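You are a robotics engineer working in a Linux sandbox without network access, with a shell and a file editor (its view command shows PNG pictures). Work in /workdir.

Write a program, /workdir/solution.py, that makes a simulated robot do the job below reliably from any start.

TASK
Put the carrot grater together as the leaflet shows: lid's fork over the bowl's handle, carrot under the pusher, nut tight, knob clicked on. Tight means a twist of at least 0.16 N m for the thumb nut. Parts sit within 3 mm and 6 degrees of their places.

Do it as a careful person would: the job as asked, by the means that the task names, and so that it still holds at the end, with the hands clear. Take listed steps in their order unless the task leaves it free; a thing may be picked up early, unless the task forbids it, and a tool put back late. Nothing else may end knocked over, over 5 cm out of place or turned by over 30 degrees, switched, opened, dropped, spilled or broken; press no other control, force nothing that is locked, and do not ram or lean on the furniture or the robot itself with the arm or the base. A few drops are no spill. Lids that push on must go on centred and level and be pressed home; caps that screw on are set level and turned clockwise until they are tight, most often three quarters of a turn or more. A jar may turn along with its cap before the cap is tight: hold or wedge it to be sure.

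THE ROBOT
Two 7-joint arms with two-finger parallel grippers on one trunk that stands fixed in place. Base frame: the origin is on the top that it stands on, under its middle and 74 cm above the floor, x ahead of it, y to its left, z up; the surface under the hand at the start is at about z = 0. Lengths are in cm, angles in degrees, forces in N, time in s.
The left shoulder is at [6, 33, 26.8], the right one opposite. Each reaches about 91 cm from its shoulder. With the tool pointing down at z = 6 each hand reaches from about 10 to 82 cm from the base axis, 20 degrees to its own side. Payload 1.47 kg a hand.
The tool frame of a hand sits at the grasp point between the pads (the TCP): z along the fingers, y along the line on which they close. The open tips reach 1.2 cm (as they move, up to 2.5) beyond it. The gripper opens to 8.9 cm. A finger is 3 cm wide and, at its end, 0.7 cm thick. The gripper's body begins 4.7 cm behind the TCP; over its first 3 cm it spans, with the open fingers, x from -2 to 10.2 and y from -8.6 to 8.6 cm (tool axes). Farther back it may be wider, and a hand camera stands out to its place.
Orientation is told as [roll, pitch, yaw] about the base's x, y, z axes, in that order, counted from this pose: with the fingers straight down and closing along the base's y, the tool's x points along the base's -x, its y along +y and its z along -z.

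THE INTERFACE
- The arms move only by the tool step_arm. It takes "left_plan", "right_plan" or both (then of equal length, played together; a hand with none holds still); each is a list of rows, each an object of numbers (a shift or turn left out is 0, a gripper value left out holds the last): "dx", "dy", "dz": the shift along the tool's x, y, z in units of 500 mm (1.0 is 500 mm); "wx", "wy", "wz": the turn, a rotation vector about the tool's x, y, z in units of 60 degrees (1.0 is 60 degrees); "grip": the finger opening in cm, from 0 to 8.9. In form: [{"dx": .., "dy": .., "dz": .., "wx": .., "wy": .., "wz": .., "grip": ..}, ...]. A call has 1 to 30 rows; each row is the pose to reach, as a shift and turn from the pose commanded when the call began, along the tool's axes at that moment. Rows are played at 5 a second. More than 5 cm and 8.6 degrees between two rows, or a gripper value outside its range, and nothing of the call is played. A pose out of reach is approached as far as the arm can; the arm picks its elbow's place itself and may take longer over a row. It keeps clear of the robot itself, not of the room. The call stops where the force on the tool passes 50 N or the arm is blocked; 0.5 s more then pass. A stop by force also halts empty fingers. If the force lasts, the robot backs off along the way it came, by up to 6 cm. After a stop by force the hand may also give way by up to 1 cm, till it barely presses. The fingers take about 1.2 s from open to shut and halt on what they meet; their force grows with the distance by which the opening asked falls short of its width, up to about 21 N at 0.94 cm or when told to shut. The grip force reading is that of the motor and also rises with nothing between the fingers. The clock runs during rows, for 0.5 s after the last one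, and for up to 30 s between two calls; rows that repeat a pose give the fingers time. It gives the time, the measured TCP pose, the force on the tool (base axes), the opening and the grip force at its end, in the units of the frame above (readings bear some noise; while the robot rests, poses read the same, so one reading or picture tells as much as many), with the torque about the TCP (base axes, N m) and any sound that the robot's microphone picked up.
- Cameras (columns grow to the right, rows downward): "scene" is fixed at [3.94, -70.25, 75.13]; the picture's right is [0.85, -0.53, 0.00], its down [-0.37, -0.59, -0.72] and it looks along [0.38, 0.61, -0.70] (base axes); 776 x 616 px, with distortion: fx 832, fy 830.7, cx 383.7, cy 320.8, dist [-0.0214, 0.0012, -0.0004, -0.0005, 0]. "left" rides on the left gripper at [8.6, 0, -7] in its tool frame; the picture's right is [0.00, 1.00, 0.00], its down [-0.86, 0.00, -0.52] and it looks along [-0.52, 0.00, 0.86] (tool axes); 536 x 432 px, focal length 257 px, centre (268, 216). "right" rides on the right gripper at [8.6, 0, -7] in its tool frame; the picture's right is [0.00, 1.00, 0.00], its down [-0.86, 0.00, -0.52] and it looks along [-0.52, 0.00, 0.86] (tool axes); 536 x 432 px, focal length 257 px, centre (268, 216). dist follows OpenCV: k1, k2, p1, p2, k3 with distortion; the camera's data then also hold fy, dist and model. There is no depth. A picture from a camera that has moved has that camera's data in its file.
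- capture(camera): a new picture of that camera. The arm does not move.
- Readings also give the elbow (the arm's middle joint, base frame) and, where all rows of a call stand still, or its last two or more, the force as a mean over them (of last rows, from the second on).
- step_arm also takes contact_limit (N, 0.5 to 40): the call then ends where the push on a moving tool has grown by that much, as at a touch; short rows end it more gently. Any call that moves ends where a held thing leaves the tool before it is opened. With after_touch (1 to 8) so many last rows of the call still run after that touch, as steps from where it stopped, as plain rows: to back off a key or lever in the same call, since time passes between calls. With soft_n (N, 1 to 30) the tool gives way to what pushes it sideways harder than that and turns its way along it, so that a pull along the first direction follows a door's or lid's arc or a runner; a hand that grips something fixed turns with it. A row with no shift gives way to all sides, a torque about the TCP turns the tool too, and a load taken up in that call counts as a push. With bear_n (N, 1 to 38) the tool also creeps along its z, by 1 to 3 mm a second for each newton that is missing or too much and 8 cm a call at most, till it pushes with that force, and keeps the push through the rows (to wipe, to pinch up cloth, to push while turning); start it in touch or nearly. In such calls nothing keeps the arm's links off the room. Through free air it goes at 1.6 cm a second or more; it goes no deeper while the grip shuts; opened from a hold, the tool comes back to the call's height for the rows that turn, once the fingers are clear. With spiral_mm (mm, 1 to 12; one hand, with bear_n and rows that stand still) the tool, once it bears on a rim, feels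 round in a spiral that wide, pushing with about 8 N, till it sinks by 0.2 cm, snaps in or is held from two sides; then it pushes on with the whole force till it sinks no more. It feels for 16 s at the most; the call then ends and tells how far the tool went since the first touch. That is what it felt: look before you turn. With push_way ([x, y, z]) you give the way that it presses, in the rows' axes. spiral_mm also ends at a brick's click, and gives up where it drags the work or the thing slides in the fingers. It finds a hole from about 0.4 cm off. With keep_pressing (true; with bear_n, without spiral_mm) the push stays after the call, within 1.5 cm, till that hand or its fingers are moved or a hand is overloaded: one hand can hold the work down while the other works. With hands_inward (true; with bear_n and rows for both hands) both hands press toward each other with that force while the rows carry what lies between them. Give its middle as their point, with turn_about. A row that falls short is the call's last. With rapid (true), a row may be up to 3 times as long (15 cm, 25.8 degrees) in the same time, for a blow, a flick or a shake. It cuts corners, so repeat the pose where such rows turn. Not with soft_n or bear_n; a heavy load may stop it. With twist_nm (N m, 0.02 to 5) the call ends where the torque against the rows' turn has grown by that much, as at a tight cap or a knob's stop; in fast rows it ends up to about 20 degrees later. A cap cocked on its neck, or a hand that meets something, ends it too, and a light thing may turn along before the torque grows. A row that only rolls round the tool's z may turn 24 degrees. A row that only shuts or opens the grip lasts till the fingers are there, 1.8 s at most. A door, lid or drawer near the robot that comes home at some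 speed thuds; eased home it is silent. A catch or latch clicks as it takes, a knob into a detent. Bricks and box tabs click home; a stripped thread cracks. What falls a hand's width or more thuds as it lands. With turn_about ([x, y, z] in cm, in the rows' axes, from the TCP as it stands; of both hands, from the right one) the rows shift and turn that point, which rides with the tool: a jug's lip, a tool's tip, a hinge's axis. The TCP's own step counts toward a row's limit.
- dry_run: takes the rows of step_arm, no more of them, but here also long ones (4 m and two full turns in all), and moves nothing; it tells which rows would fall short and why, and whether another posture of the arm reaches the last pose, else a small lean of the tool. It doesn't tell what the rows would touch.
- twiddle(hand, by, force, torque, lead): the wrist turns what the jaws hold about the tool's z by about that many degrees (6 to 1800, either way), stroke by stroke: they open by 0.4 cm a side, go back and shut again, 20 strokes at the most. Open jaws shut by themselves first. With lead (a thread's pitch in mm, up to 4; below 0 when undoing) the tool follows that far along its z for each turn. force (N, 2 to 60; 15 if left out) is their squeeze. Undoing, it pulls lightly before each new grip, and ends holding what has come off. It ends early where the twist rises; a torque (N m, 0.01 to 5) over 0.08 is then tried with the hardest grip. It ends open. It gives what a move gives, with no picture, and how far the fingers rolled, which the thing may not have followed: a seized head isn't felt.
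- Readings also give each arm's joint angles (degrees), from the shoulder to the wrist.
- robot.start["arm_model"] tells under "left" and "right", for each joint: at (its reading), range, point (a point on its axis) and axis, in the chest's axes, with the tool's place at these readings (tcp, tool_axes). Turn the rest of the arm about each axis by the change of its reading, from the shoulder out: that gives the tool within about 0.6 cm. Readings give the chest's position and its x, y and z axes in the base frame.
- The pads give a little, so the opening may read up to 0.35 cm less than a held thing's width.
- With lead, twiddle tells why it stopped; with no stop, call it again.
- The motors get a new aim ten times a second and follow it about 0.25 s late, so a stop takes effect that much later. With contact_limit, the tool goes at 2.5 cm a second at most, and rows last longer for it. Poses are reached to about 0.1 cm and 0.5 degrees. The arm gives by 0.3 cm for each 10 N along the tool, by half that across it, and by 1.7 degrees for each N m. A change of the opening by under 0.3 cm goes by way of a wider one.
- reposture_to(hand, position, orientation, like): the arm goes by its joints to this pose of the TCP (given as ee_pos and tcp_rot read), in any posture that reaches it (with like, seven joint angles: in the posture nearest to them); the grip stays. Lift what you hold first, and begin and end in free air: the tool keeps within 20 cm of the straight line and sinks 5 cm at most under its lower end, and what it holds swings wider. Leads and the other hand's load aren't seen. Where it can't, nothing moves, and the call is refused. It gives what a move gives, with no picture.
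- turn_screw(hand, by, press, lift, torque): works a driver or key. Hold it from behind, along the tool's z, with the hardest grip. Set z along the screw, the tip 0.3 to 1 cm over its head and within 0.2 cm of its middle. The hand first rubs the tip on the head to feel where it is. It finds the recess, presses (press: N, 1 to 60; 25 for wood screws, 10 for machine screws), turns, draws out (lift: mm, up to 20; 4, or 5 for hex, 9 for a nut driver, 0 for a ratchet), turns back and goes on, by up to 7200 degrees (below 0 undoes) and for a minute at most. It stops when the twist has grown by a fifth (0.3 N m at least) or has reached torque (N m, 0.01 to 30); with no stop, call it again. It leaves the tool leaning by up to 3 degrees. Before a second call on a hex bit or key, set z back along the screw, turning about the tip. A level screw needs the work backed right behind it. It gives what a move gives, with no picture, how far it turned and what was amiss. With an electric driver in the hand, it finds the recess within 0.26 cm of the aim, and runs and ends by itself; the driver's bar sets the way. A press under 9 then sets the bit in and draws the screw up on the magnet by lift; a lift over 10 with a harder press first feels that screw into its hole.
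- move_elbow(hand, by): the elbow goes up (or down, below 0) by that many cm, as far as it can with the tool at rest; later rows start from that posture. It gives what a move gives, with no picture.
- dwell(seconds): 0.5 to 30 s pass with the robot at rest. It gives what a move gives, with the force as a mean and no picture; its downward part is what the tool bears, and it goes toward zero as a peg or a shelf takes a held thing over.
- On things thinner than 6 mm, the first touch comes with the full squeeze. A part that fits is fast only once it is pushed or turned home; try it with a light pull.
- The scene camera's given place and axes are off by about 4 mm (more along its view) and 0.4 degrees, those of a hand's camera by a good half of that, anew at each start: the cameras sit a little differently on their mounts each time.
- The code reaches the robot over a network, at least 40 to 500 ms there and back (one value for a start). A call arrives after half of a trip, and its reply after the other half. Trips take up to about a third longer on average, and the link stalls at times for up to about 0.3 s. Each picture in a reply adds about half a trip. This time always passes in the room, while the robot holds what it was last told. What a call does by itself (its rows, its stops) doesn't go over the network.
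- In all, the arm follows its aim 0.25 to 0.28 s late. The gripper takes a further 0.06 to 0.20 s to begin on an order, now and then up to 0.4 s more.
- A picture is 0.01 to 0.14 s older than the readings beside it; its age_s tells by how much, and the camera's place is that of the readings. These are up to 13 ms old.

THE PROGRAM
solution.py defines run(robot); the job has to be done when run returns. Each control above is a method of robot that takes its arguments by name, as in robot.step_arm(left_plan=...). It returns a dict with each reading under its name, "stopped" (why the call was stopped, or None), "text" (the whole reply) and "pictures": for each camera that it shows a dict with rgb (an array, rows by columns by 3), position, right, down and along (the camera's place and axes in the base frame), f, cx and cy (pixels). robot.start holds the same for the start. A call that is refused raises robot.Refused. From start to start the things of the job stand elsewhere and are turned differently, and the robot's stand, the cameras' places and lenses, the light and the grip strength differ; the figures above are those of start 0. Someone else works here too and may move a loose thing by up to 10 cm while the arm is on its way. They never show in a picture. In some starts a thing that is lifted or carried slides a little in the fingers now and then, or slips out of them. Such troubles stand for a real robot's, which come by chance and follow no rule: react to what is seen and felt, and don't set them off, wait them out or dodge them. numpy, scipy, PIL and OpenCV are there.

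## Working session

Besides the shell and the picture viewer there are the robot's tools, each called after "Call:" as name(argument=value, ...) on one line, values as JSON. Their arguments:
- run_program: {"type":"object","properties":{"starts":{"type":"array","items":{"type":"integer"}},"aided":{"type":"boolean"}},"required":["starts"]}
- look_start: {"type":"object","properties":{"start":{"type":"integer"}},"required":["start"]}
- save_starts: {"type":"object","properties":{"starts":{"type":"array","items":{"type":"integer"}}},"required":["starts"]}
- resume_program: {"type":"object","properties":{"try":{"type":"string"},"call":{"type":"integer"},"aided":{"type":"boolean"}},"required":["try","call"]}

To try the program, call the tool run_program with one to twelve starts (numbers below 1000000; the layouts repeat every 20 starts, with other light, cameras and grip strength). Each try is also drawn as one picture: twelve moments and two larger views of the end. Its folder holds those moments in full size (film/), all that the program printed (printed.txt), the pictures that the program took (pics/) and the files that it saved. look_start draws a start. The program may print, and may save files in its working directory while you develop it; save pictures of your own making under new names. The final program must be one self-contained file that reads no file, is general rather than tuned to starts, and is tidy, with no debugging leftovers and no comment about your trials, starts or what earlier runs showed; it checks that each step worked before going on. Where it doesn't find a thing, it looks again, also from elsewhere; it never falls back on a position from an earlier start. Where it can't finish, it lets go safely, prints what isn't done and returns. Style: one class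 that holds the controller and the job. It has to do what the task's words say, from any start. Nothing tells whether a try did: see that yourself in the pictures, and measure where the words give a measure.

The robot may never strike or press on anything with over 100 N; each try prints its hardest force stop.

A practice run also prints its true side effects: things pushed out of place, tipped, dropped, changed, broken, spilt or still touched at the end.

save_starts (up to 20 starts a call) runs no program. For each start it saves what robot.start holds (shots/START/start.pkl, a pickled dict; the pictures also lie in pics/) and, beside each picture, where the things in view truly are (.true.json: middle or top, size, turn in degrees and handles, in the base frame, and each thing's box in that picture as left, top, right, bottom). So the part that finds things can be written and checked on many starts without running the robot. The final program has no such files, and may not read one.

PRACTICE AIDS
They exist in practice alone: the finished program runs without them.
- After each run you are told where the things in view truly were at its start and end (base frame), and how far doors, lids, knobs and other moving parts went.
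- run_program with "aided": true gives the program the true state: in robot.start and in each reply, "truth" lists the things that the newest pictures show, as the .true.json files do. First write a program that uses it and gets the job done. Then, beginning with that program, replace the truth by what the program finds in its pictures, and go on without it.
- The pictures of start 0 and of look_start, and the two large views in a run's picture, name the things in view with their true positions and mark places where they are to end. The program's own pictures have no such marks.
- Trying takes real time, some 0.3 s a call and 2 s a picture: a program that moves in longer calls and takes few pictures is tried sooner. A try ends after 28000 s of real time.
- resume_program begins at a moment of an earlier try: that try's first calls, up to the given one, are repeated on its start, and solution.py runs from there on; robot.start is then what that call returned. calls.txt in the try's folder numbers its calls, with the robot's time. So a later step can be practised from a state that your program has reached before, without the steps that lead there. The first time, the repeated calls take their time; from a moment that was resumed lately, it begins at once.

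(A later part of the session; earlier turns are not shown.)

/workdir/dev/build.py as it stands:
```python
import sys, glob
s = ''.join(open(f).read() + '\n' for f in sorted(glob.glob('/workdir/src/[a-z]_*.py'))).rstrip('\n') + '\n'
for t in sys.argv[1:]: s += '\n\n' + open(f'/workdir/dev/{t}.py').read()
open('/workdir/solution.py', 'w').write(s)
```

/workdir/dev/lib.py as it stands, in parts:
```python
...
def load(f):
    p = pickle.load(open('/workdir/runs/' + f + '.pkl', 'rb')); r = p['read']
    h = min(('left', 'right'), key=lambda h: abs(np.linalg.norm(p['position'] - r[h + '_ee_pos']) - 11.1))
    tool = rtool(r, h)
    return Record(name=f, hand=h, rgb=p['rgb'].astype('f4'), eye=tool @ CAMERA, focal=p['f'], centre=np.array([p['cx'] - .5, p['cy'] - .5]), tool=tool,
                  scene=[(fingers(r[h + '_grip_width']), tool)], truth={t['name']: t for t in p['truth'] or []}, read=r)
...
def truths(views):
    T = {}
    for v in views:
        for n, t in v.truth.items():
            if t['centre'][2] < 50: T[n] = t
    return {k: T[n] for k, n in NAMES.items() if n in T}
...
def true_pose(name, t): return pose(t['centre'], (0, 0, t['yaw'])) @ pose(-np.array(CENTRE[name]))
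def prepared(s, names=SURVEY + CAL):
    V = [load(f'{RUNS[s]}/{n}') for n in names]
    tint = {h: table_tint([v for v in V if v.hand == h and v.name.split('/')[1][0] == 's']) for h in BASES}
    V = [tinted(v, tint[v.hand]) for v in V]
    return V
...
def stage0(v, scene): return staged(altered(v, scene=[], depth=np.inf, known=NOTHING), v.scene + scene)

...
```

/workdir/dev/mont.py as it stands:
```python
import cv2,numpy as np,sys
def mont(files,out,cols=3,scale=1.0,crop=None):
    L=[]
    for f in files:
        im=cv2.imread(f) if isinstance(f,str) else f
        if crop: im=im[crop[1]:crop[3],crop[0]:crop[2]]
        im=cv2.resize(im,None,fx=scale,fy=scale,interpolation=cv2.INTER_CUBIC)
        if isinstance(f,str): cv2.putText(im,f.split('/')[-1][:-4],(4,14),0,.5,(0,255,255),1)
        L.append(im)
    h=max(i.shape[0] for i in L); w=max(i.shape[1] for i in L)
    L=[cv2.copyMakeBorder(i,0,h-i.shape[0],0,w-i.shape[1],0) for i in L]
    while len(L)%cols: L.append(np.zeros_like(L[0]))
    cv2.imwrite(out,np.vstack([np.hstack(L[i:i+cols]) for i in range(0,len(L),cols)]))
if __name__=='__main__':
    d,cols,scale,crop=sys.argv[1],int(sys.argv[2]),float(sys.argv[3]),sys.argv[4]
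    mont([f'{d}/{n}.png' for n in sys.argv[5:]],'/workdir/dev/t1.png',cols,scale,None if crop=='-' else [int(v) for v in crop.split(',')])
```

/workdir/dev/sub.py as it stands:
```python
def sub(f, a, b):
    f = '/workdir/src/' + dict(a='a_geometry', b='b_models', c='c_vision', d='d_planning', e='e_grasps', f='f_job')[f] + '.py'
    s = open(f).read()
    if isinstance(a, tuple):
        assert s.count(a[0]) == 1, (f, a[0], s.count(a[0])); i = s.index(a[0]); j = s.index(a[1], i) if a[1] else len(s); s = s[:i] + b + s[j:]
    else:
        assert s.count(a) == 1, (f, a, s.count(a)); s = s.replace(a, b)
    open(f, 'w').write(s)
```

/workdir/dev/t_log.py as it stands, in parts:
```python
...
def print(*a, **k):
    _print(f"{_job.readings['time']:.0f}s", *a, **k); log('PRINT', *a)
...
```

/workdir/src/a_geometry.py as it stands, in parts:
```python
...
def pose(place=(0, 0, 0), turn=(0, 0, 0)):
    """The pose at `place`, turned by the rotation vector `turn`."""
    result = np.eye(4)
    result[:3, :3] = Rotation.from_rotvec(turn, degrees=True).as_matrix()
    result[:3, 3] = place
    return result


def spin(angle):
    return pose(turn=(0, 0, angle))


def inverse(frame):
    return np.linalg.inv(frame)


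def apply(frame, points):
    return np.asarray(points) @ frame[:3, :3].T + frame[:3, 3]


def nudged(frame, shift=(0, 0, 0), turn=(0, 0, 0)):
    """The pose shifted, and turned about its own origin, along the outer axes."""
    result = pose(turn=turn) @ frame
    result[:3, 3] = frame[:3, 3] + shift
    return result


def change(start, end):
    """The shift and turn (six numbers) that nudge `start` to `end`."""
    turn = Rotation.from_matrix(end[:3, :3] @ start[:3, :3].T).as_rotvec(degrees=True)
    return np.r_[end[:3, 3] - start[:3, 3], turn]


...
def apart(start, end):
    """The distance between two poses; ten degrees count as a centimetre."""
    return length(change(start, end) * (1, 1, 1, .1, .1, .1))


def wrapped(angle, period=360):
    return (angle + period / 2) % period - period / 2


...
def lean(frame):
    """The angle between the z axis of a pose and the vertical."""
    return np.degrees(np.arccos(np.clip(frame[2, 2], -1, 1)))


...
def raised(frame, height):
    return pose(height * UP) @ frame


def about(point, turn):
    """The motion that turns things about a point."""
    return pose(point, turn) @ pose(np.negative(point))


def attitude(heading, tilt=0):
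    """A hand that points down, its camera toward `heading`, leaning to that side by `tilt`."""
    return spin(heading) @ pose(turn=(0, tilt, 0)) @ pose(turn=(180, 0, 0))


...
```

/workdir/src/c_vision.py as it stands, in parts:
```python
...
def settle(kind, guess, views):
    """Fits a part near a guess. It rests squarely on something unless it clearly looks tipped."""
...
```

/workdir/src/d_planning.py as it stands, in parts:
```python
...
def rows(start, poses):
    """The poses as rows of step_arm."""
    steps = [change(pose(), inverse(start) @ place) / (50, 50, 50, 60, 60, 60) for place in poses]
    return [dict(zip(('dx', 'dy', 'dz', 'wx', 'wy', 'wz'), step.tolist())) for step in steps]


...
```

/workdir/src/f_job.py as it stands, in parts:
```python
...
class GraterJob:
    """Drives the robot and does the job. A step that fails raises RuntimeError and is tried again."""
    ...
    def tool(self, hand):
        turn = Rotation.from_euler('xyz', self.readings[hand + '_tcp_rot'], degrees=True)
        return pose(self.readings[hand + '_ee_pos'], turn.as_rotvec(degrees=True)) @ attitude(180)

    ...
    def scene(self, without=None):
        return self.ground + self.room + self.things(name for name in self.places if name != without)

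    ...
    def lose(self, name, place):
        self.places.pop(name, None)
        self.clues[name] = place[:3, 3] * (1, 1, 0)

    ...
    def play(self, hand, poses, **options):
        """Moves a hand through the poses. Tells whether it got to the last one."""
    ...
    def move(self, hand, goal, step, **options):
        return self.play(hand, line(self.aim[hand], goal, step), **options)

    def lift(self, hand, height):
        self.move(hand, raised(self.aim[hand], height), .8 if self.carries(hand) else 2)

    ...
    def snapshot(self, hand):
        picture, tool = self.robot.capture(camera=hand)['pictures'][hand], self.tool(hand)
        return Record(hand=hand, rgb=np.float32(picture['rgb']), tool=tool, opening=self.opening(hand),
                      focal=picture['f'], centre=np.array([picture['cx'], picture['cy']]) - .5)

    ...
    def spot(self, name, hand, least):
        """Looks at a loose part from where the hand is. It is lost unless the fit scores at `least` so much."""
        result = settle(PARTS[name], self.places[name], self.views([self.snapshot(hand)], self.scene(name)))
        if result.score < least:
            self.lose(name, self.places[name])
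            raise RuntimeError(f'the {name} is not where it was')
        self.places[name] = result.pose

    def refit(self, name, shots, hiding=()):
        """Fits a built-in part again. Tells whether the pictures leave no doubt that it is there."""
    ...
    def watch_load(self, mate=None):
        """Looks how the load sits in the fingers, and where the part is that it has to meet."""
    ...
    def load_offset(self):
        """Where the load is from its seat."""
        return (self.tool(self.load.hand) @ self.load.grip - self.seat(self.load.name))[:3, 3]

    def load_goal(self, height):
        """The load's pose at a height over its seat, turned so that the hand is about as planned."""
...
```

```bash
cd /workdir; cat > dev/t_w.py <<'E'
def wiggle(j, force, radius, twist, **opt):
    h = j.load.hand; start = j.aim[h]; hub = (start @ j.load.grip)[:3, 3]; t = np.arange(1, 31) / 30
    poses = [nudged(about(hub, twist * np.sin(2 * np.pi * s) * UP) @ start, radius * abs(np.sin(np.pi * s)) ** .5 * spin(360 * 5 * s)[:3, 0]) for s in t]
    t0 = j.readings['time']
    j.readings = j.robot.step_arm(**{h + '_plan': rows(start, poses)}, bear_n=force, push_way=(-UP @ start[:3, :3]).tolist(), **opt)
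    j.aim[h] = j.tool(h); R = j.readings
    log('wiggle', force, radius, twist, opt, 'H', j.load_offset(), 'F', R[h + '_wrist_force'], 'T', R[h + '_torque'], R['stopped'], f"{R['time'] - t0:.1f}s")
_insert = GraterJob.insert
def insert(j):
    _insert(j)
    name, h = j.load.name, j.load.hand
    if name not in ('disc', 'crank'): return
    rng = np.random.default_rng(int(j.readings['time'] * 10)); out = []
    level = 1.5 if name == 'disc' else 1.25
    for i, (force, radius, twist) in enumerate([(2, .15, 10), (1, .2, 12), (3, .15, 12), (2, .25, 12), (2, .08, 12)] * 2):
        j.lift(h, level + .6 - j.load_offset()[2])
        j.watch_load('spindle')
        shift, turn = np.r_[rng.normal(0, .05, 2), 0], rng.choice([-1, 1]) * rng.uniform(5, 9)
        j.move(h, nudged(j.load_goal(level + .3), shift, turn * UP) @ inverse(j.load.grip), .3)
        log('TRIAL', shift, round(turn, 1), 'H', j.load_offset(), j.readings[h + '_wrist_force'])
        for k in range(2):
            wiggle(j, force, radius, twist)
            if i == 0 and k == 0: log(j.readings['text'])
            if j.load_offset()[2] < level - .5: break
        out.append(f'{force}/{radius}:{k if j.load_offset()[2] < level - .5 else "X"}')
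    _print(name, *out)
    j.lift(h, .5)
    _insert(j)
GraterJob.insert = insert
_install = GraterJob.install
def install(j, name):
    if name == 'nut': raise LookupError('stop')
    _install(j, name)
GraterJob.install = install
E
python3 - <<'E'
import sys; sys.path.insert(0,'/workdir/dev')
from sub import sub
sub('f',"""        self.move(load.hand, tools[0], .5, contact_limit=6)
        self.play(load.hand, tools, contact_limit=4 if load.name == 'pusher' else 2.5)
""","""        if self.move(load.hand, tools[0], .5, contact_limit=6):
            self.play(load.hand, tools, contact_limit=4 if load.name == 'pusher' else 2.5)
""")
sub('f',("    def spot(self, name, hand, least):","    def refit("),'''    def spot(self, name, hand):
        """Looks at a loose part from where the hand is."""
        result = settle(PARTS[name], self.places[name], self.views([self.snapshot(hand)], self.scene(name)))
        if result.score < .7 and result.expected > 50:
            self.lose(name, self.places[name])
            raise RuntimeError(f'the {name} is not where it was')
        self.places[name] = result.pose

    def confirm(self, name, hand):
        """Looks whether a part is still there, now that the fingers are about it."""
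        views = self.views([self.snapshot(hand)], self.scene(name))
        result = fit(PARTS[name].form, self.places[name], views, (.15, .15, .05, .3, .3, 1))
        if result.support < .3 and result.expected > 50:
            self.lose(name, self.places[name])
            raise RuntimeError(f'the {name} is not between the fingers')
        self.places[name] = result.pose

''')
sub('f',"self.spot(name, hand, .7)","self.spot(name, hand)")
sub('f',"self.spot(name, hand, .55)","self.confirm(name, hand)")
sub('f',"return result.support > .35 or result.expected < 60","return result.support > (.35 if len(shots) > 1 else .22) or result.expected < 60")
sub('f',"""            return apart(self.aim[hand], tool) / 150 + .5 * repeats
""","""            way = apart(raised(self.aim[hand], tool[2, 3] - self.aim[hand][2, 3]), tool)
            return way / 150 - .6 * (way < 2) + .5 * repeats
""")
E
python3 dev/build.py t_log t_w
```

```text
(no output)
```

Call:
run_program(starts=[25,26,28,22], aided=true)

```text
start 25: the program ran to its end; ended at 1185 s after 490 calls; force stops 0; side effects: none; picture: runs/035_start25/film.png
truly, at the start (base frame, cm): drive spindle middle [44.3, 13.6, 8.7], turned 88.0 degrees; grating disc middle [49.6, -47.9, 1.8], turned 85.0 degrees; grater lid middle [26.6, 3.6, 3.7], turned -19.0 degrees; carrot piece middle [28.6, -52.3, 1.9], turned 65.0 degrees; food pusher middle [46.9, -3.8, 3.2], turned -153.0 degrees; crank arm middle [14.4, -25.1, 1.3], turned -46.0 degrees; thumb nut middle [27.4, -20.6, 1.7], turned -11.0 degrees; crank knob middle [18.3, -41.6, 1.5], turned 110.0 degrees; grater bowl middle [39.2, -18.4, 4.3], turned -90.0 degrees; grater board middle [37.2, -17.0, 1.9], turned -90.0 degrees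; leaflet middle [64.2, -17.0, 13.3], turned -90.0 degrees
truly, at the end (base frame, cm): drive spindle middle [39.3, -16.0, 9.5], turned -5.0 degrees; grating disc middle [39.3, -16.1, 6.6], turned 175.0 degrees; grater lid middle [39.2, -16.7, 9.1], turned -91.0 degrees; carrot piece middle [39.1, -11.4, 7.9], turned 143.0 degrees; food pusher middle [39.2, -11.4, 12.0], turned -140.0 degrees; crank arm middle [39.0, -18.7, 15.8], turned -95.0 degrees; thumb nut middle [27.4, -20.4, 1.7], turned -11.0 degrees; crank knob middle [18.3, -41.6, 1.5], turned 110.0 degrees
disc 2/0.15:0 1/0.2:1 3/0.15:0 2/0.25:0 2/0.08:0 2/0.15:0 1/0.2:1 3/0.15:0 2/0.25:0 2/0.08:0
crank 2/0.15:0 1/0.2:X 3/0.15:0 2/0.25:X 2/0.08:X 2/0.15:X 1/0.2:X 3/0.15:X 2/0.25:X 2/0.08:X
892s Trouble: the crank did not go in.
crank 2/0.15:0 1/0.2:X 3/0.15:X 2/0.25:X 2/0.08:X 2/0.15:X 1/0.2:X 3/0.15:0 2/0.25:X 2/0.08:X
1175s Trouble: stop.
1185s Not done: put the nut in, tighten the nut, put the knob in, point the crank along the handle.
touches {'spindle': 1, 'disc': 2, 'lid': 1, 'crank': 30} real 2391

start 26: the program ran to its end; ended at 1832 s after 788 calls; force stops 0; side effects: none; picture: runs/035_start26/film.png
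truly, at the start (base frame, cm): drive spindle middle [52.1, 22.5, 8.7], turned -18.0 degrees; grating disc middle [44.7, -29.5, 1.8], turned -70.0 degrees; grater lid middle [26.8, 15.7, 3.7], turned 22.0 degrees; carrot piece middle [24.4, -35.1, 2.9], turned -162.0 degrees; food pusher middle [47.1, 8.6, 3.2], turned -38.0 degrees; crank arm middle [11.7, -21.9, 1.3], turned -149.0 degrees; thumb nut middle [32.1, -24.2, 1.7], turned 71.0 degrees; crank knob middle [19.5, -7.3, 1.1], turned 80.0 degrees; grater bowl middle [39.2, -8.4, 4.3], turned -90.0 degrees; leaflet middle [64.2, -7.0, 13.3], turned -90.0 degrees; grater board middle [37.2, -7.0, 1.9], turned -90.0 degrees
truly, at the end (base frame, cm): drive spindle middle [39.0, -5.2, 9.5], turned -49.0 degrees; grating disc middle [39.0, -5.2, 6.6], turned -50.0 degrees; grater lid middle [38.9, -5.9, 9.1], turned -91.0 degrees; carrot piece middle [39.2, -0.6, 7.9], turned -38.0 degrees; food pusher middle [39.1, -0.6, 12.0], turned -38.0 degrees; crank arm middle [8.1, -17.6, 1.3], turned -154.0 degrees; thumb nut middle [32.1, -23.8, 1.7], turned 71.0 degrees; crank knob middle [19.5, -7.3, 1.1], turned 80.0 degrees
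disc 2/0.15:0 1/0.2:1 3/0.15:0 2/0.25:0 2/0.08:1 2/0.15:0 1/0.2:1 3/0.15:1 2/0.25:1 2/0.08:0
821s Trouble: the crank did not go in.
1016s Trouble: the crank did not go in.
1063s Trouble: the crank is not where it was.
crank 2/0.15:X 1/0.2:X 3/0.15:X 2/0.25:X 2/0.08:X 2/0.15:X 1/0.2:X 3/0.15:X 2/0.25:X 2/0.08:X
1450s Trouble: the crank did not go in.
1579s Trouble: the spindle is not where it was.
1652s Trouble: the spindle is not where it was.
1726s Trouble: the spindle is not where it was.
1802s Trouble: the spindle is not where it was.
1831s Not done: put the crank in, put the nut in, tighten the nut, put the knob in, point the crank along the handle.
touches {'spindle': 1, 'disc': 5, 'lid': 1, 'crank': 82} real 3214

start 28: the program ran to its end; ended at 779 s after 306 calls; force stops 0; side effects: none; picture: runs/035_start28/film.png
truly, at the start (base frame, cm): drive spindle middle [50.4, 34.5, 7.7], turned 172.0 degrees; grating disc middle [39.2, -36.7, 0.8], turned 129.0 degrees; grater lid middle [30.7, 35.7, 3.5], turned 116.0 degrees; food pusher middle [31.4, 17.2, 3.2], turned 122.0 degrees; crank arm middle [13.0, -24.7, 1.3], turned 100.0 degrees; thumb nut middle [46.7, -14.0, 1.7], turned 6.0 degrees; leaflet middle [59.6, 7.8, 13.3], turned -89.0 degrees; grater bowl middle [34.2, 1.6, 4.3], turned -90.0 degrees; grater board middle [32.2, 3.0, 1.9], turned -90.0 degrees; leaflet middle [58.6, -6.0, 81.3], turned -90.0 degrees
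truly, at the end (base frame, cm): drive spindle middle [34.1, 3.2, 9.5], turned 95.0 degrees; grating disc middle [34.1, 3.2, 6.6], turned 98.0 degrees; grater lid middle [34.1, 2.5, 9.1], turned -91.0 degrees; food pusher middle [34.2, 7.8, 12.1], turned 92.0 degrees; crank arm middle [34.3, 0.5, 15.8], turned -85.0 degrees; thumb nut middle [46.7, -13.9, 1.7], turned 6.0 degrees; crank knob middle [23.5, -13.1, 2.5], turned 1.0 degrees
250s Trouble: the disc slipped out of the fingers.
573s Trouble: the crank slipped out of the fingers.
crank 2/0.15:0 1/0.2:1 3/0.15:0 2/0.25:0 2/0.08:0 2/0.15:1 1/0.2:X 3/0.15:0 2/0.25:0 2/0.08:0
767s Trouble: stop.
779s Not done: put the nut in, tighten the nut, put the knob in, point the crank along the handle.
touches {'spindle': 1, 'disc': 1, 'lid': 1, 'pusher': 1, 'crank': 3} real 1283

start 22: the program ran to its end; ended at 1064 s after 455 calls; force stops 0; side effects: none; picture: runs/035_start22/film.png
truly, at the start (base frame, cm): drive spindle middle [57.3, 16.3, 7.7], turned 97.0 degrees; grating disc middle [35.1, -36.3, 1.8], turned -56.0 degrees; grater lid middle [25.7, 13.1, 3.7], turned -63.0 degrees; carrot piece middle [16.2, -32.2, 1.9], turned 121.0 degrees; food pusher middle [48.5, 18.9, 3.2], turned -99.0 degrees; crank arm middle [25.1, -13.5, 2.3], turned -134.0 degrees; thumb nut middle [18.4, -18.4, 0.7], turned 43.0 degrees; crank knob middle [21.9, -40.8, 2.5], turned -85.0 degrees; grater bowl middle [39.2, -13.4, 4.3], turned -90.0 degrees; grater board middle [37.2, -12.0, 1.9], turned -90.0 degrees; leaflet middle [64.2, -12.0, 13.3], turned -90.0 degrees
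truly, at the end (base frame, cm): drive spindle middle [39.2, -11.8, 9.5], turned 85.0 degrees; grating disc middle [39.2, -11.8, 6.6], turned 177.0 degrees; grater lid middle [39.2, -12.5, 9.1], turned -90.0 degrees; food pusher middle [39.2, -7.1, 12.1], turned 157.0 degrees; crank arm middle [39.0, -14.6, 15.8], turned -95.0 degrees; thumb nut middle [18.4, -18.4, 0.7], turned 43.0 degrees; crank knob middle [21.9, -40.8, 2.5], turned -85.0 degrees
disc 2/0.15:0 1/0.2:1 3/0.15:0 2/0.25:1 2/0.08:0 2/0.15:0 1/0.2:1 3/0.15:0 2/0.25:1 2/0.08:0
616s Trouble: the pusher slipped out of the fingers.
crank 2/0.15:0 1/0.2:1 3/0.15:0 2/0.25:1 2/0.08:0 2/0.15:0 1/0.2:1 3/0.15:0 2/0.25:0 2/0.08:X
1049s Trouble: stop.
1064s Not done: put the nut in, tighten the nut, put the knob in, point the crank along the handle.
touches {'spindle': 1, 'disc': 6, 'lid': 1, 'pusher': 1, 'crank': 13} real 1870
```

```bash
cd /workdir; dev/lg 035_start26 "install crank" "xxx" 2000 | grep -E "plan|play|wiggle|TRIAL|PRINT" | cut -c1-150 | awk 'NR<9 || (NR>45 && NR<72)'; echo; dev/lg 035_start25 "install crank" "xxx" 2000 | grep -E "plan|play|wiggle|TRIAL|PRINT" | cut -c1-150 | head -32
```

```text
 645.0 plan crank = plan(right [ 14.35 -20.2 3.09] h46 t30 -> [39.07 -6.32 17.77] h105 t30 spare 2.2 cost 1.3) 
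 658.8 plan crank = plan(right [ 14.42 -20.2 3.08] h46 t30 -> [39.07 -6.32 17.77] h105 t30 spare 2.2 cost 0.5) 
 688.2 play right <36> = False c2.5 at [39.48 -6.25 18.92] h64 t30 off [-0.03 0.03 -1.36] F [0.0, 0.2, -0.2] T [0.02, -0.01, -0.01] g 2.31 stopped in 
 694.1 play right <18> = False c2.5 at [39.49 -6.13 19.02] h60 t30 off [ 0.01 -0.02 -1.46] F [-1.0, -0.4, 0.8] T [0.01, 0.01, -0.01] g 2.31 stopped in
 699.6 play right <19> = False c2.5 at [39.57 -6.04 19.05] h61 t31 off [ 0.02 0.01 -1.49] F [-1.3, -0.8, 0.1] T [-0.02, 0.0, 0.01] g 2.31 stopped in r
 705.3 play right <20> = False c2.5 at [39.51 -6.11 18.99] h64 t30 off [ 0.01 -0.02 -1.43] F [-0.7, 0.0, 1.7] T [-0.03, 0.02, 0.02] g 2.31 stopped in 
 711.0 play right <19> = False c2.5 at [39.69 -6.05 19.07] h58 t31 off [ 0.04 0.07 -1.5 ] F [-2.4, -2.6, 2.0] T [-0.06, 0.09, 0.02] g 2.31 stopped in 
 717.0 play right <20> = False c2.5 at [39.52 -6.2 18.97] h63 t30 off [ 0.04 -0.05 -1.4 ] F [-1.0, -0.7, 0.4] T [-0.02, 0.04, -0.02] g 2.31 stopped in
1014.9 play right <20> = False c2.5 at [40.56 -5.4 19.11] h47 t29 off [-0.08 -0.06 -1.59] F [-0.1, -0.7, -0.2] T [-0.05, 0.04, 0.02] g 2.4 stopped in 
1016.0 PRINT Trouble: the crank did not go in.
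1031.8 play right <28> = False c2.5 at [ 14.9 -20.21 3.09] h3 t29 off [-0.01 -0.08 -1.16] F [0.6, -0.2, 0.8] T [-0.04, 0.03, 0.01] g 2.4 stopped in ro
1052.0 plan crank = plan(right [ 14.55 -19.86 3.06] h46 t30 -> [39.75 -5.45 17.77] h105 t30 spare 2.2 cost 1.6) 
1062.9 PRINT Trouble: the crank is not where it was.
1074.0 plan crank = plan(right [ 10.46 -16.53 3.09] h22 t30 -> [39.88 -5.43 17.77] h90 t30 spare 2.2 cost 1.0) 
1082.4 plan crank = plan(right [ 10.52 -16.48 3.09] h23 t30 -> [39.88 -5.43 17.77] h90 t30 spare 2.2 cost 0.3) 
1112.3 play right <36> = False c2.5 at [39.3 -5.37 20.25] h135 t29 off [ 0.04 -0.11 -2.79] F [-0.1, -0.2, 1.0] T [0.01, -0.01, -0.01] g 2.38 stopped i
1118.3 play right <31> = False c2.5 at [39.16 -5.39 20.22] h135 t29 off [ 0.11 -0.1 -2.76] F [-0.7, 1.0, 0.8] T [0.0, -0.01, 0.04] g 2.38 stopped in r
1123.7 play right <30> = False c2.5 at [39.2 -5.35 20.24] h133 t29 off [ 0.04 -0.11 -2.77] F [0.1, 0.5, 0.8] T [-0.04, 0.01, 0.0] g 2.38 stopped in ro
1134.0 play right <30> = False c2.5 at [39.37 -5.58 17.63] h133 t29 off [-0.02 -0.01 -0.16] F [-0.3, -1.2, 1.8] T [0.01, 0.02, 0.02] g 2.38 stopped in
1138.2 TRIAL [0.12 0.06 0. ] 6.3 H [0.14 0.04 1.59] [0.1, -0.1, 0.0]
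1144.8 wiggle 2 0.15 10 {} H [ 0.1 -0.01 1.19] F [1.1, -0.7, 2.3] T [-0.06, -0.03, 0.03] None 6.6s
1151.5 wiggle 2 0.15 10 {} H [0.09 0.02 1.21] F [1.9, -1.3, 1.3] T [-0.06, -0.06, 0.0] None 6.7s
1155.0 TRIAL [0.02 0.01 0. ] 9.0 H [ 0.02 -0.05 1.57] [2.6, -1.0, 0.5]
1161.7 wiggle 1 0.2 12 {} H [ 0.03 -0.02 1.3 ] F [1.2, -3.0, 2.5] T [-0.11, -0.12, 0.02] None 6.7s
1168.3 wiggle 1 0.2 12 {} H [ 0. -0.02 1.32] F [1.7, -2.8, 1.0] T [-0.07, -0.07, -0.03] None 6.6s
1171.7 TRIAL [-0.06 -0.02 0. ] 5.2 H [ 0.06 -0. 1.62] [5.0, -2.6, 1.0]
1178.4 wiggle 3 0.15 12 {} H [0.09 0.04 1.29] F [3.0, -4.2, 2.2] T [-0.12, -0.15, 0.0] None 6.7s
1185.1 wiggle 3 0.15 12 {} H [0.01 0.08 1.3 ] F [2.5, -3.5, 3.2] T [-0.07, -0.14, 0.02] None 6.7s
1188.6 TRIAL [-0.03 -0.02 0. ] 7.4 H [-0.06 0.05 1.46] [2.2, -1.7, 1.2]
1195.3 wiggle 2 0.25 12 {} H [-0.1 -0.01 1.26] F [2.6, -2.8, 3.2] T [-0.06, -0.07, -0.02] None 6.7s
1202.0 wiggle 2 0.25 12 {} H [-0.14 -0.01 1.27] F [1.0, -2.3, 1.7] T [-0.07, -0.07, -0.02] None 6.7s
1206.0 TRIAL [ 0.06 -0.01 0. ] -8.9 H [-0.09 0. 1.52] [3.4, -2.1, -0.3]
1212.7 wiggle 2 0.08 12 {} H [-0.08 0.01 1.31] F [1.1, -0.9, 0.0] T [-0.06, -0.04, 0.02] None 6.7s
1219.3 wiggle 2 0.08 12 {} H [-0.12 0.01 1.31] F [1.4, -1.2, 0.2] T [-0.11, -0.07, -0.03] None 6.6s

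 561.4 plan crank = plan(right [ 12.3 -22.66 3.12] h104 t30 -> [ 39.45 -16.41 17.77] h60 t30 spare 2.2 cost 1.2) 
 578.8 plan crank = plan(right [ 12.36 -22.65 3.1 ] h104 t30 -> [ 39.45 -16.41 17.77] h60 t30 spare 2.2 cost 0.4) 
 609.4 play right <36> = False c2.5 at [ 39.2 -16.2 17.72] h84 t30 off [ 0.07 -0.03 -0.24] F [-0.1, 0.2, 0.2] T [0.05, 0.02, 0.0] g 2.39 stopped in ro
 612.6 TRIAL [-0.04 -0.03 0. ] 5.2 H [ 0.07 -0.04 1.6 ] [0.4, -0.7, 0.6]
 619.2 wiggle 2 0.15 10 {} H [ 0.07 -0.08 0.27] F [-0.5, -0.6, 0.9] T [-0.04, -0.02, 0.0] None 6.6s
 623.0 TRIAL [-0.03 0. 0. ] -8.5 H [-0.05 0.06 1.55] [-0.3, 0.5, 0.5]
 629.6 wiggle 1 0.2 12 {} H [-0.04 0.01 1.29] F [0.7, -0.3, -0.1] T [0.0, -0.02, -0.02] None 6.6s
 636.2 wiggle 1 0.2 12 {} H [-0.08 0.01 1.28] F [-0.6, -0.6, 0.2] T [-0.02, -0.01, -0.02] None 6.6s
 639.0 TRIAL [ 0.01 -0. 0. ] -7.5 H [-0.01 0.02 1.54] [0.3, 0.3, -1.3]
 645.5 wiggle 3 0.15 12 {} H [ 0.04 -0.11 0.4 ] F [-0.7, -4.2, 0.5] T [-0.1, -0.01, 0.01] None 6.5s
 649.5 TRIAL [0. 0.12 0. ] -5.8 H [0.06 0.09 1.55] [0.0, -2.6, -0.1]
 656.1 wiggle 2 0.25 12 {} H [0.01 0.12 1.37] F [-0.6, -2.6, 1.3] T [-0.08, -0.02, 0.01] None 6.6s
 662.7 wiggle 2 0.25 12 {} H [-0.02 0.14 1.36] F [0.2, -2.4, 1.9] T [-0.12, 0.02, 0.02] None 6.6s
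 666.1 TRIAL [-0.01 0.02 0. ] 6.2 H [0.06 0.12 1.43] [1.1, -4.4, 0.4]
 672.7 wiggle 2 0.08 12 {} H [0.04 0.13 1.33] F [0.0, -3.7, 1.0] T [-0.12, -0.06, 0.02] None 6.6s
 679.2 wiggle 2 0.08 12 {} H [0.05 0.15 1.31] F [0.1, -3.9, 2.5] T [-0.13, -0.04, 0.01] None 6.5s
 682.0 TRIAL [ 0.06 -0.03 0. ] 5.5 H [0.1 0.1 1.49] [0.1, -0.3, -0.3]
 688.6 wiggle 2 0.15 10 {} H [0.1 0.01 1.21] F [-0.6, -2.3, 1.9] T [-0.07, 0.09, -0.03] None 6.6s
 695.1 wiggle 2 0.15 10 {} H [0.1 0.01 1.2 ] F [-1.9, -2.1, 2.2] T [-0.05, 0.04, -0.01] None 6.5s
 698.6 TRIAL [-0.08 0.02 0. ] -6.4 H [-0.1 0.11 1.5 ] [-0.1, -1.6, 0.4]
 705.2 wiggle 1 0.2 12 {} H [-0.1 0.12 1.38] F [-0.2, -1.9, 1.0] T [-0.08, 0.02, 0.01] None 6.6s
 711.8 wiggle 1 0.2 12 {} H [-0.15 0.12 1.37] F [1.5, -0.6, 0.4] T [-0.02, 0.01, 0.0] None 6.6s
 715.4 TRIAL [ 0.04 -0.06 0. ] 6.0 H [0.12 0.06 1.54] [0.5, -0.1, -1.4]
 722.0 wiggle 3 0.15 12 {} H [ 0.13 -0.04 1.22] F [-2.0, -3.0, 3.4] T [-0.11, 0.09, -0.02] None 6.6s
 728.5 wiggle 3 0.15 12 {} H [ 0.11 -0.03 1.2 ] F [-1.6, -3.0, 4.3] T [-0.12, 0.09, -0.01] None 6.5s
 731.2 TRIAL [-0.03 -0.03 0. ] 7.5 H [-0.06 0.08 1.54] [0.6, -0.9, -0.4]
 737.8 wiggle 2 0.25 12 {} H [-0.02 -0.03 1.2 ] F [-0.1, -3.1, 3.6] T [-0.12, -0.04, 0.0] None 6.6s
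 744.4 wiggle 2 0.25 12 {} H [-0.04 -0.01 1.22] F [1.3, -2.4, 1.1] T [-0.05, -0.01, 0.0] None 6.6s
 748.0 TRIAL [ 0.06 -0.07 0. ] -5.7 H [0.03 0. 1.5 ] [-0.2, 0.6, -0.3]
 754.5 wiggle 2 0.08 12 {} H [-0.03 0. 1.25] F [-1.5, -1.5, 1.9] T [-0.09, 0.0, 0.02] None 6.5s
 761.1 wiggle 2 0.08 12 {} H [-0.04 -0.02 1.23] F [-0.5, -0.7, 1.5] T [-0.03, 0.0, -0.01] None 6.6s
 766.5 play right <20> = False c2.5 at [ 39.51 -15.86 18.96] h65 t30 off [-0.03 0.03 -1.45] F [-0.3, -0.6, 0.2] T [-0.01, 0.04, 0.0] g 2.39 stopped in
```

```bash
cd /workdir; export OMP_NUM_THREADS=1 OPENBLAS_NUM_THREADS=1; cat > /tmp/a.py <<'E'
exec(open('/workdir/dev/lib.py').read())
np.set_printoptions(precision=2)
for run in sorted(glob.glob('/workdir/runs/03[35]_*')):
    F=sorted(glob.glob(run+'/s*.pkl')); R=[]; prev=None
    for f in F:
        d=pickle.load(open(f,'rb')); d.pop('rgb')
        if prev and prev['load'] and d['load'] and d['load'][0]=='crank' and prev['tool'][2,3]>17:
            T={t['name']:t for t in prev['truth']}
            if 'drive spindle' in T and 'crank arm' in T:
                H=spin(yaw(prev['tool']@attitude(0)))[:3,:3]; c=T['crank arm']; s=T['drive spindle']
                cb=prev['tool']@d['load'][1]; hub=np.array(c['centre'])-apply(spin(c['yaw']),(2.74,0,0))
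                R.append(np.r_[(apply(cb,(0,0,1.3))-hub)@H, wrapped(yaw(cb)-c['yaw']), (apply(d['places']['spindle'],(0,0,7.7))-s['centre'])@H, wrapped(yaw(d['places']['spindle'])-s['yaw'],90), lean(prev['tool']@attitude(0)), d['places']['bowl'][2,3], d['places']['spindle'][2,3], lean(cb), c['tilt']])
        prev=d
    if R: m=np.mean(R[:12],0); print(run[-11:],len(R),'crank',m[:4],'spindle',m[4:8],m[8:])
E
python3 /tmp/a.py
```

```text
033_start25 76 crank [-0.1   0.05 -0.02  3.6 ] spindle [ 0.06  0.    0.04 -0.79] [31.05  0.95  1.86  0.28  0.58]
033_start26 1 crank [-0.03  0.06 -0.06  0.02] spindle [ 0.09  0.    0.07 -0.85] [29.9   0.91  1.87  0.25  0.  ]
033_start27 24 crank [-0.1   0.03 -0.07  1.15] spindle [ 0.07  0.02  0.05 -1.58] [30.51  0.93  1.85  0.17  0.08]
033_start36 1 crank [-0.17  0.02 -0.13 -0.32] spindle [ 0.05 -0.03  0.05  3.4 ] [14.6   0.95  1.85  0.04  0.  ]
035_start22 22 crank [ 0.05 -0.02  0.07  0.01] spindle [-0.02 -0.03 -0.    5.21] [15.72  0.91  1.8   0.52  1.08]
035_start25 47 crank [-0.1   0.04 -0.03  2.44] spindle [ 0.04  0.03  0.01 -0.57] [29.81  0.94  1.81  0.25  0.17]
035_start26 82 crank [-0.09  0.03 -0.09 -0.17] spindle [0.1  0.02 0.01 0.06] [30.19  0.93  1.82  0.34  0.08]
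035_start28 11 crank [ 0.   -0.05 -0.02 -0.32] spindle [-0.04 -0.04 -0.04 -0.39] [23.11  0.9   1.76  0.91  0.91]
```

```bash
cd /workdir; export OMP_NUM_THREADS=1 OPENBLAS_NUM_THREADS=1; cat > /tmp/a.py <<'E'
exec(open('/workdir/dev/lib.py').read())
from multiprocessing import Pool
np.set_printoptions(precision=3)
def one(s):
    V=prepared(s); T=truths(V); b=true_pose('bowl',T['bowl']); out=[]
    for h in ('right','left'):
        W=[stage0(v,[]) for v in V if v.hand==h]
        r=fit(PARTS['bowl'].form,b,W,(1,1,.5,.001,.001,5),14,play=.3)
        q=fit(PARTS['bowl'].form,b,W,(1,1,.0001,.001,.001,5),14,play=.3)
        out.append(np.r_[r.pose[2,3],change(pose(),r.remount),r.support,change(pose(),q.remount),q.support])
    return out
with Pool(2) as p: R=np.array(p.map(one,range(20))).reshape(40,-1)
print(R.mean(0)); print(R.std(0))
E
python3 /tmp/a.py
```

```text
[ 0.927  0.019  0.027 -0.039 -0.078 -0.018  0.019  0.767  0.024  0.074 -0.102 -0.026 -0.035  0.011  0.756]
[0.042 0.15  0.132 0.286 0.173 0.204 0.145 0.019 0.149 0.13  0.285 0.173 0.193 0.151 0.021]
```

```bash
cd /workdir; for n in spindle disc lid carrot pusher crank nut knob; do echo -n "$n: "; grep -h "height_over_seat $n" runs/03[35]_*/log.txt | grep -v "= inf" | sed -E 's/.*fit\(\[ *[-0-9.]+ +[-0-9.]+ +([-0-9.]+) *\].* s([0-9.]+) e.*/\1\/\2/' | tr '\n' ' '; echo; done; python3 - <<'E'
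import pickle,glob
for r in ['033_start24','033_start27']:
    d=pickle.load(open(sorted(glob.glob(f'/workdir/runs/{r}/s*.pkl'))[-1],'rb'))
    for t in d['truth']: print(t['name'],t['centre'],t['size'],t['foot_top_z'])
    print()
E
```

```text
spindle: 1.78/0.54 1.79/0.56 1.83/0.67 1.83/0.61 1.86/0.55 1.87/0.72 1.85/0.74 1.83/0.68 1.81/0.62 1.85/0.64 1.8/0.67 1.82/0.58 1.83/0.73 1.76/0.69 
disc: 5.78/0.78 5.74/0.72 5.71/0.80 5.78/0.78 5.76/0.82 5.75/0.67 5.83/0.75 5.83/0.80 5.72/0.80 5.8/0.77 5.71/0.73 5.73/0.82 5.82/0.75 
lid: 6.33/0.57 6.35/0.67 6.33/0.63 6.34/0.73 6.38/0.70 6.37/0.69 6.31/0.70 6.27/0.64 6.33/0.65 6.34/0.66 6.33/0.73 6.42/0.68 6.31/0.71 
carrot: 6.07/0.38 6.07/0.38 6.06/0.44 6.05/0.43 6.03/0.34 6.08/0.37 6.04/0.36 6.04/0.34 6.05/0.46 6.01/0.34 6.04/0.42 6.12/0.34 
pusher: 9.82/0.68 9.76/0.64 9.79/0.80 9.81/0.77 9.86/0.75 9.87/0.69 9.77/0.71 9.8/0.70 9.8/0.68 9.88/0.79 9.73/0.73 9.83/0.76 
crank: 14.61/0.66 14.58/0.71 14.57/0.72 14.61/0.72 14.61/0.75 14.59/0.70 14.59/0.70 14.62/0.72 14.61/0.71 14.58/0.71 14.57/0.72 
nut: 16.63/0.60 16.03/0.59 16.48/0.62 15.89/0.58 16.66/0.65 16.05/0.59 16.67/0.63 16.06/0.59 16.66/0.67 16.06/0.65 16.67/0.61 16.1/0.60 16.58/0.61 15.98/0.60 16.69/0.66 16.09/0.59 
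knob: 15.65/0.71 15.49/0.53 15.64/0.70 15.66/0.72 15.68/0.75 15.68/0.63 15.6/0.64 15.69/0.72 
drive spindle [39.2, 2.9, 9.5] [3.6, 3.6, 15.4] [1.8, 17.2]
grating disc [39.2, 2.9, 6.6] [13.9, 13.9, 1.5] [5.8, 7.3]
grater lid [39.1, 2.3, 9.1] [17.8, 16.4, 5.4] [6.4, 11.8]
carrot piece [39.0, 7.6, 8.0] [2.8, 2.8, 3.8] [6.1, 9.9]
food pusher [39.0, 7.5, 12.1] [3.8, 3.8, 4.4] [9.9, 14.3]
crank arm [39.2, 0.2, 15.9] [7.9, 2.4, 2.6] [14.6, 17.2]
thumb nut [39.1, 2.9, 16.7] [2.6, 2.6, 1.4] [16.0, 17.4]
crank knob [39.2, -2.9, 17.2] [2.4, 2.4, 3.0] [15.7, 18.7]
grater bowl [39.1, 1.6, 4.3] [18.8, 16.1, 6.6] [1.0, 7.6]
grater board [37.2, 3.0, 1.9] [62.0, 32.0, 3.8] [0.0, 3.8]
leaflet [64.2, 3.0, 13.3] [42.0, 19.3, 26.5] [0.0, 26.5]

drive spindle [39.2, -16.7, 9.5] [3.6, 3.6, 15.4] [1.8, 17.2]
grating disc [39.2, -16.7, 6.6] [13.9, 13.9, 1.5] [5.8, 7.3]
grater lid [39.2, -17.4, 9.1] [17.8, 16.4, 5.4] [6.4, 11.8]
carrot piece [39.0, -12.1, 8.0] [2.8, 2.8, 3.8] [6.1, 10.0]
food pusher [39.2, -12.1, 12.1] [3.8, 3.8, 4.4] [9.9, 14.4]
crank arm [39.2, -19.5, 15.9] [7.9, 2.4, 2.6] [14.6, 17.2]
thumb nut [39.2, -16.7, 16.7] [2.6, 2.6, 1.4] [16.0, 17.4]
crank knob [39.2, -22.5, 17.2] [2.4, 2.4, 3.0] [15.7, 18.7]
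grater bowl [39.2, -18.1, 4.3] [18.8, 16.1, 6.6] [1.0, 7.6]
grater board [37.2, -16.9, 1.9] [62.0, 32.0, 3.8] [0.0, 3.8]
leaflet [64.6, -18.2, 13.3] [42.0, 19.3, 26.5] [0.0, 26.5]
```

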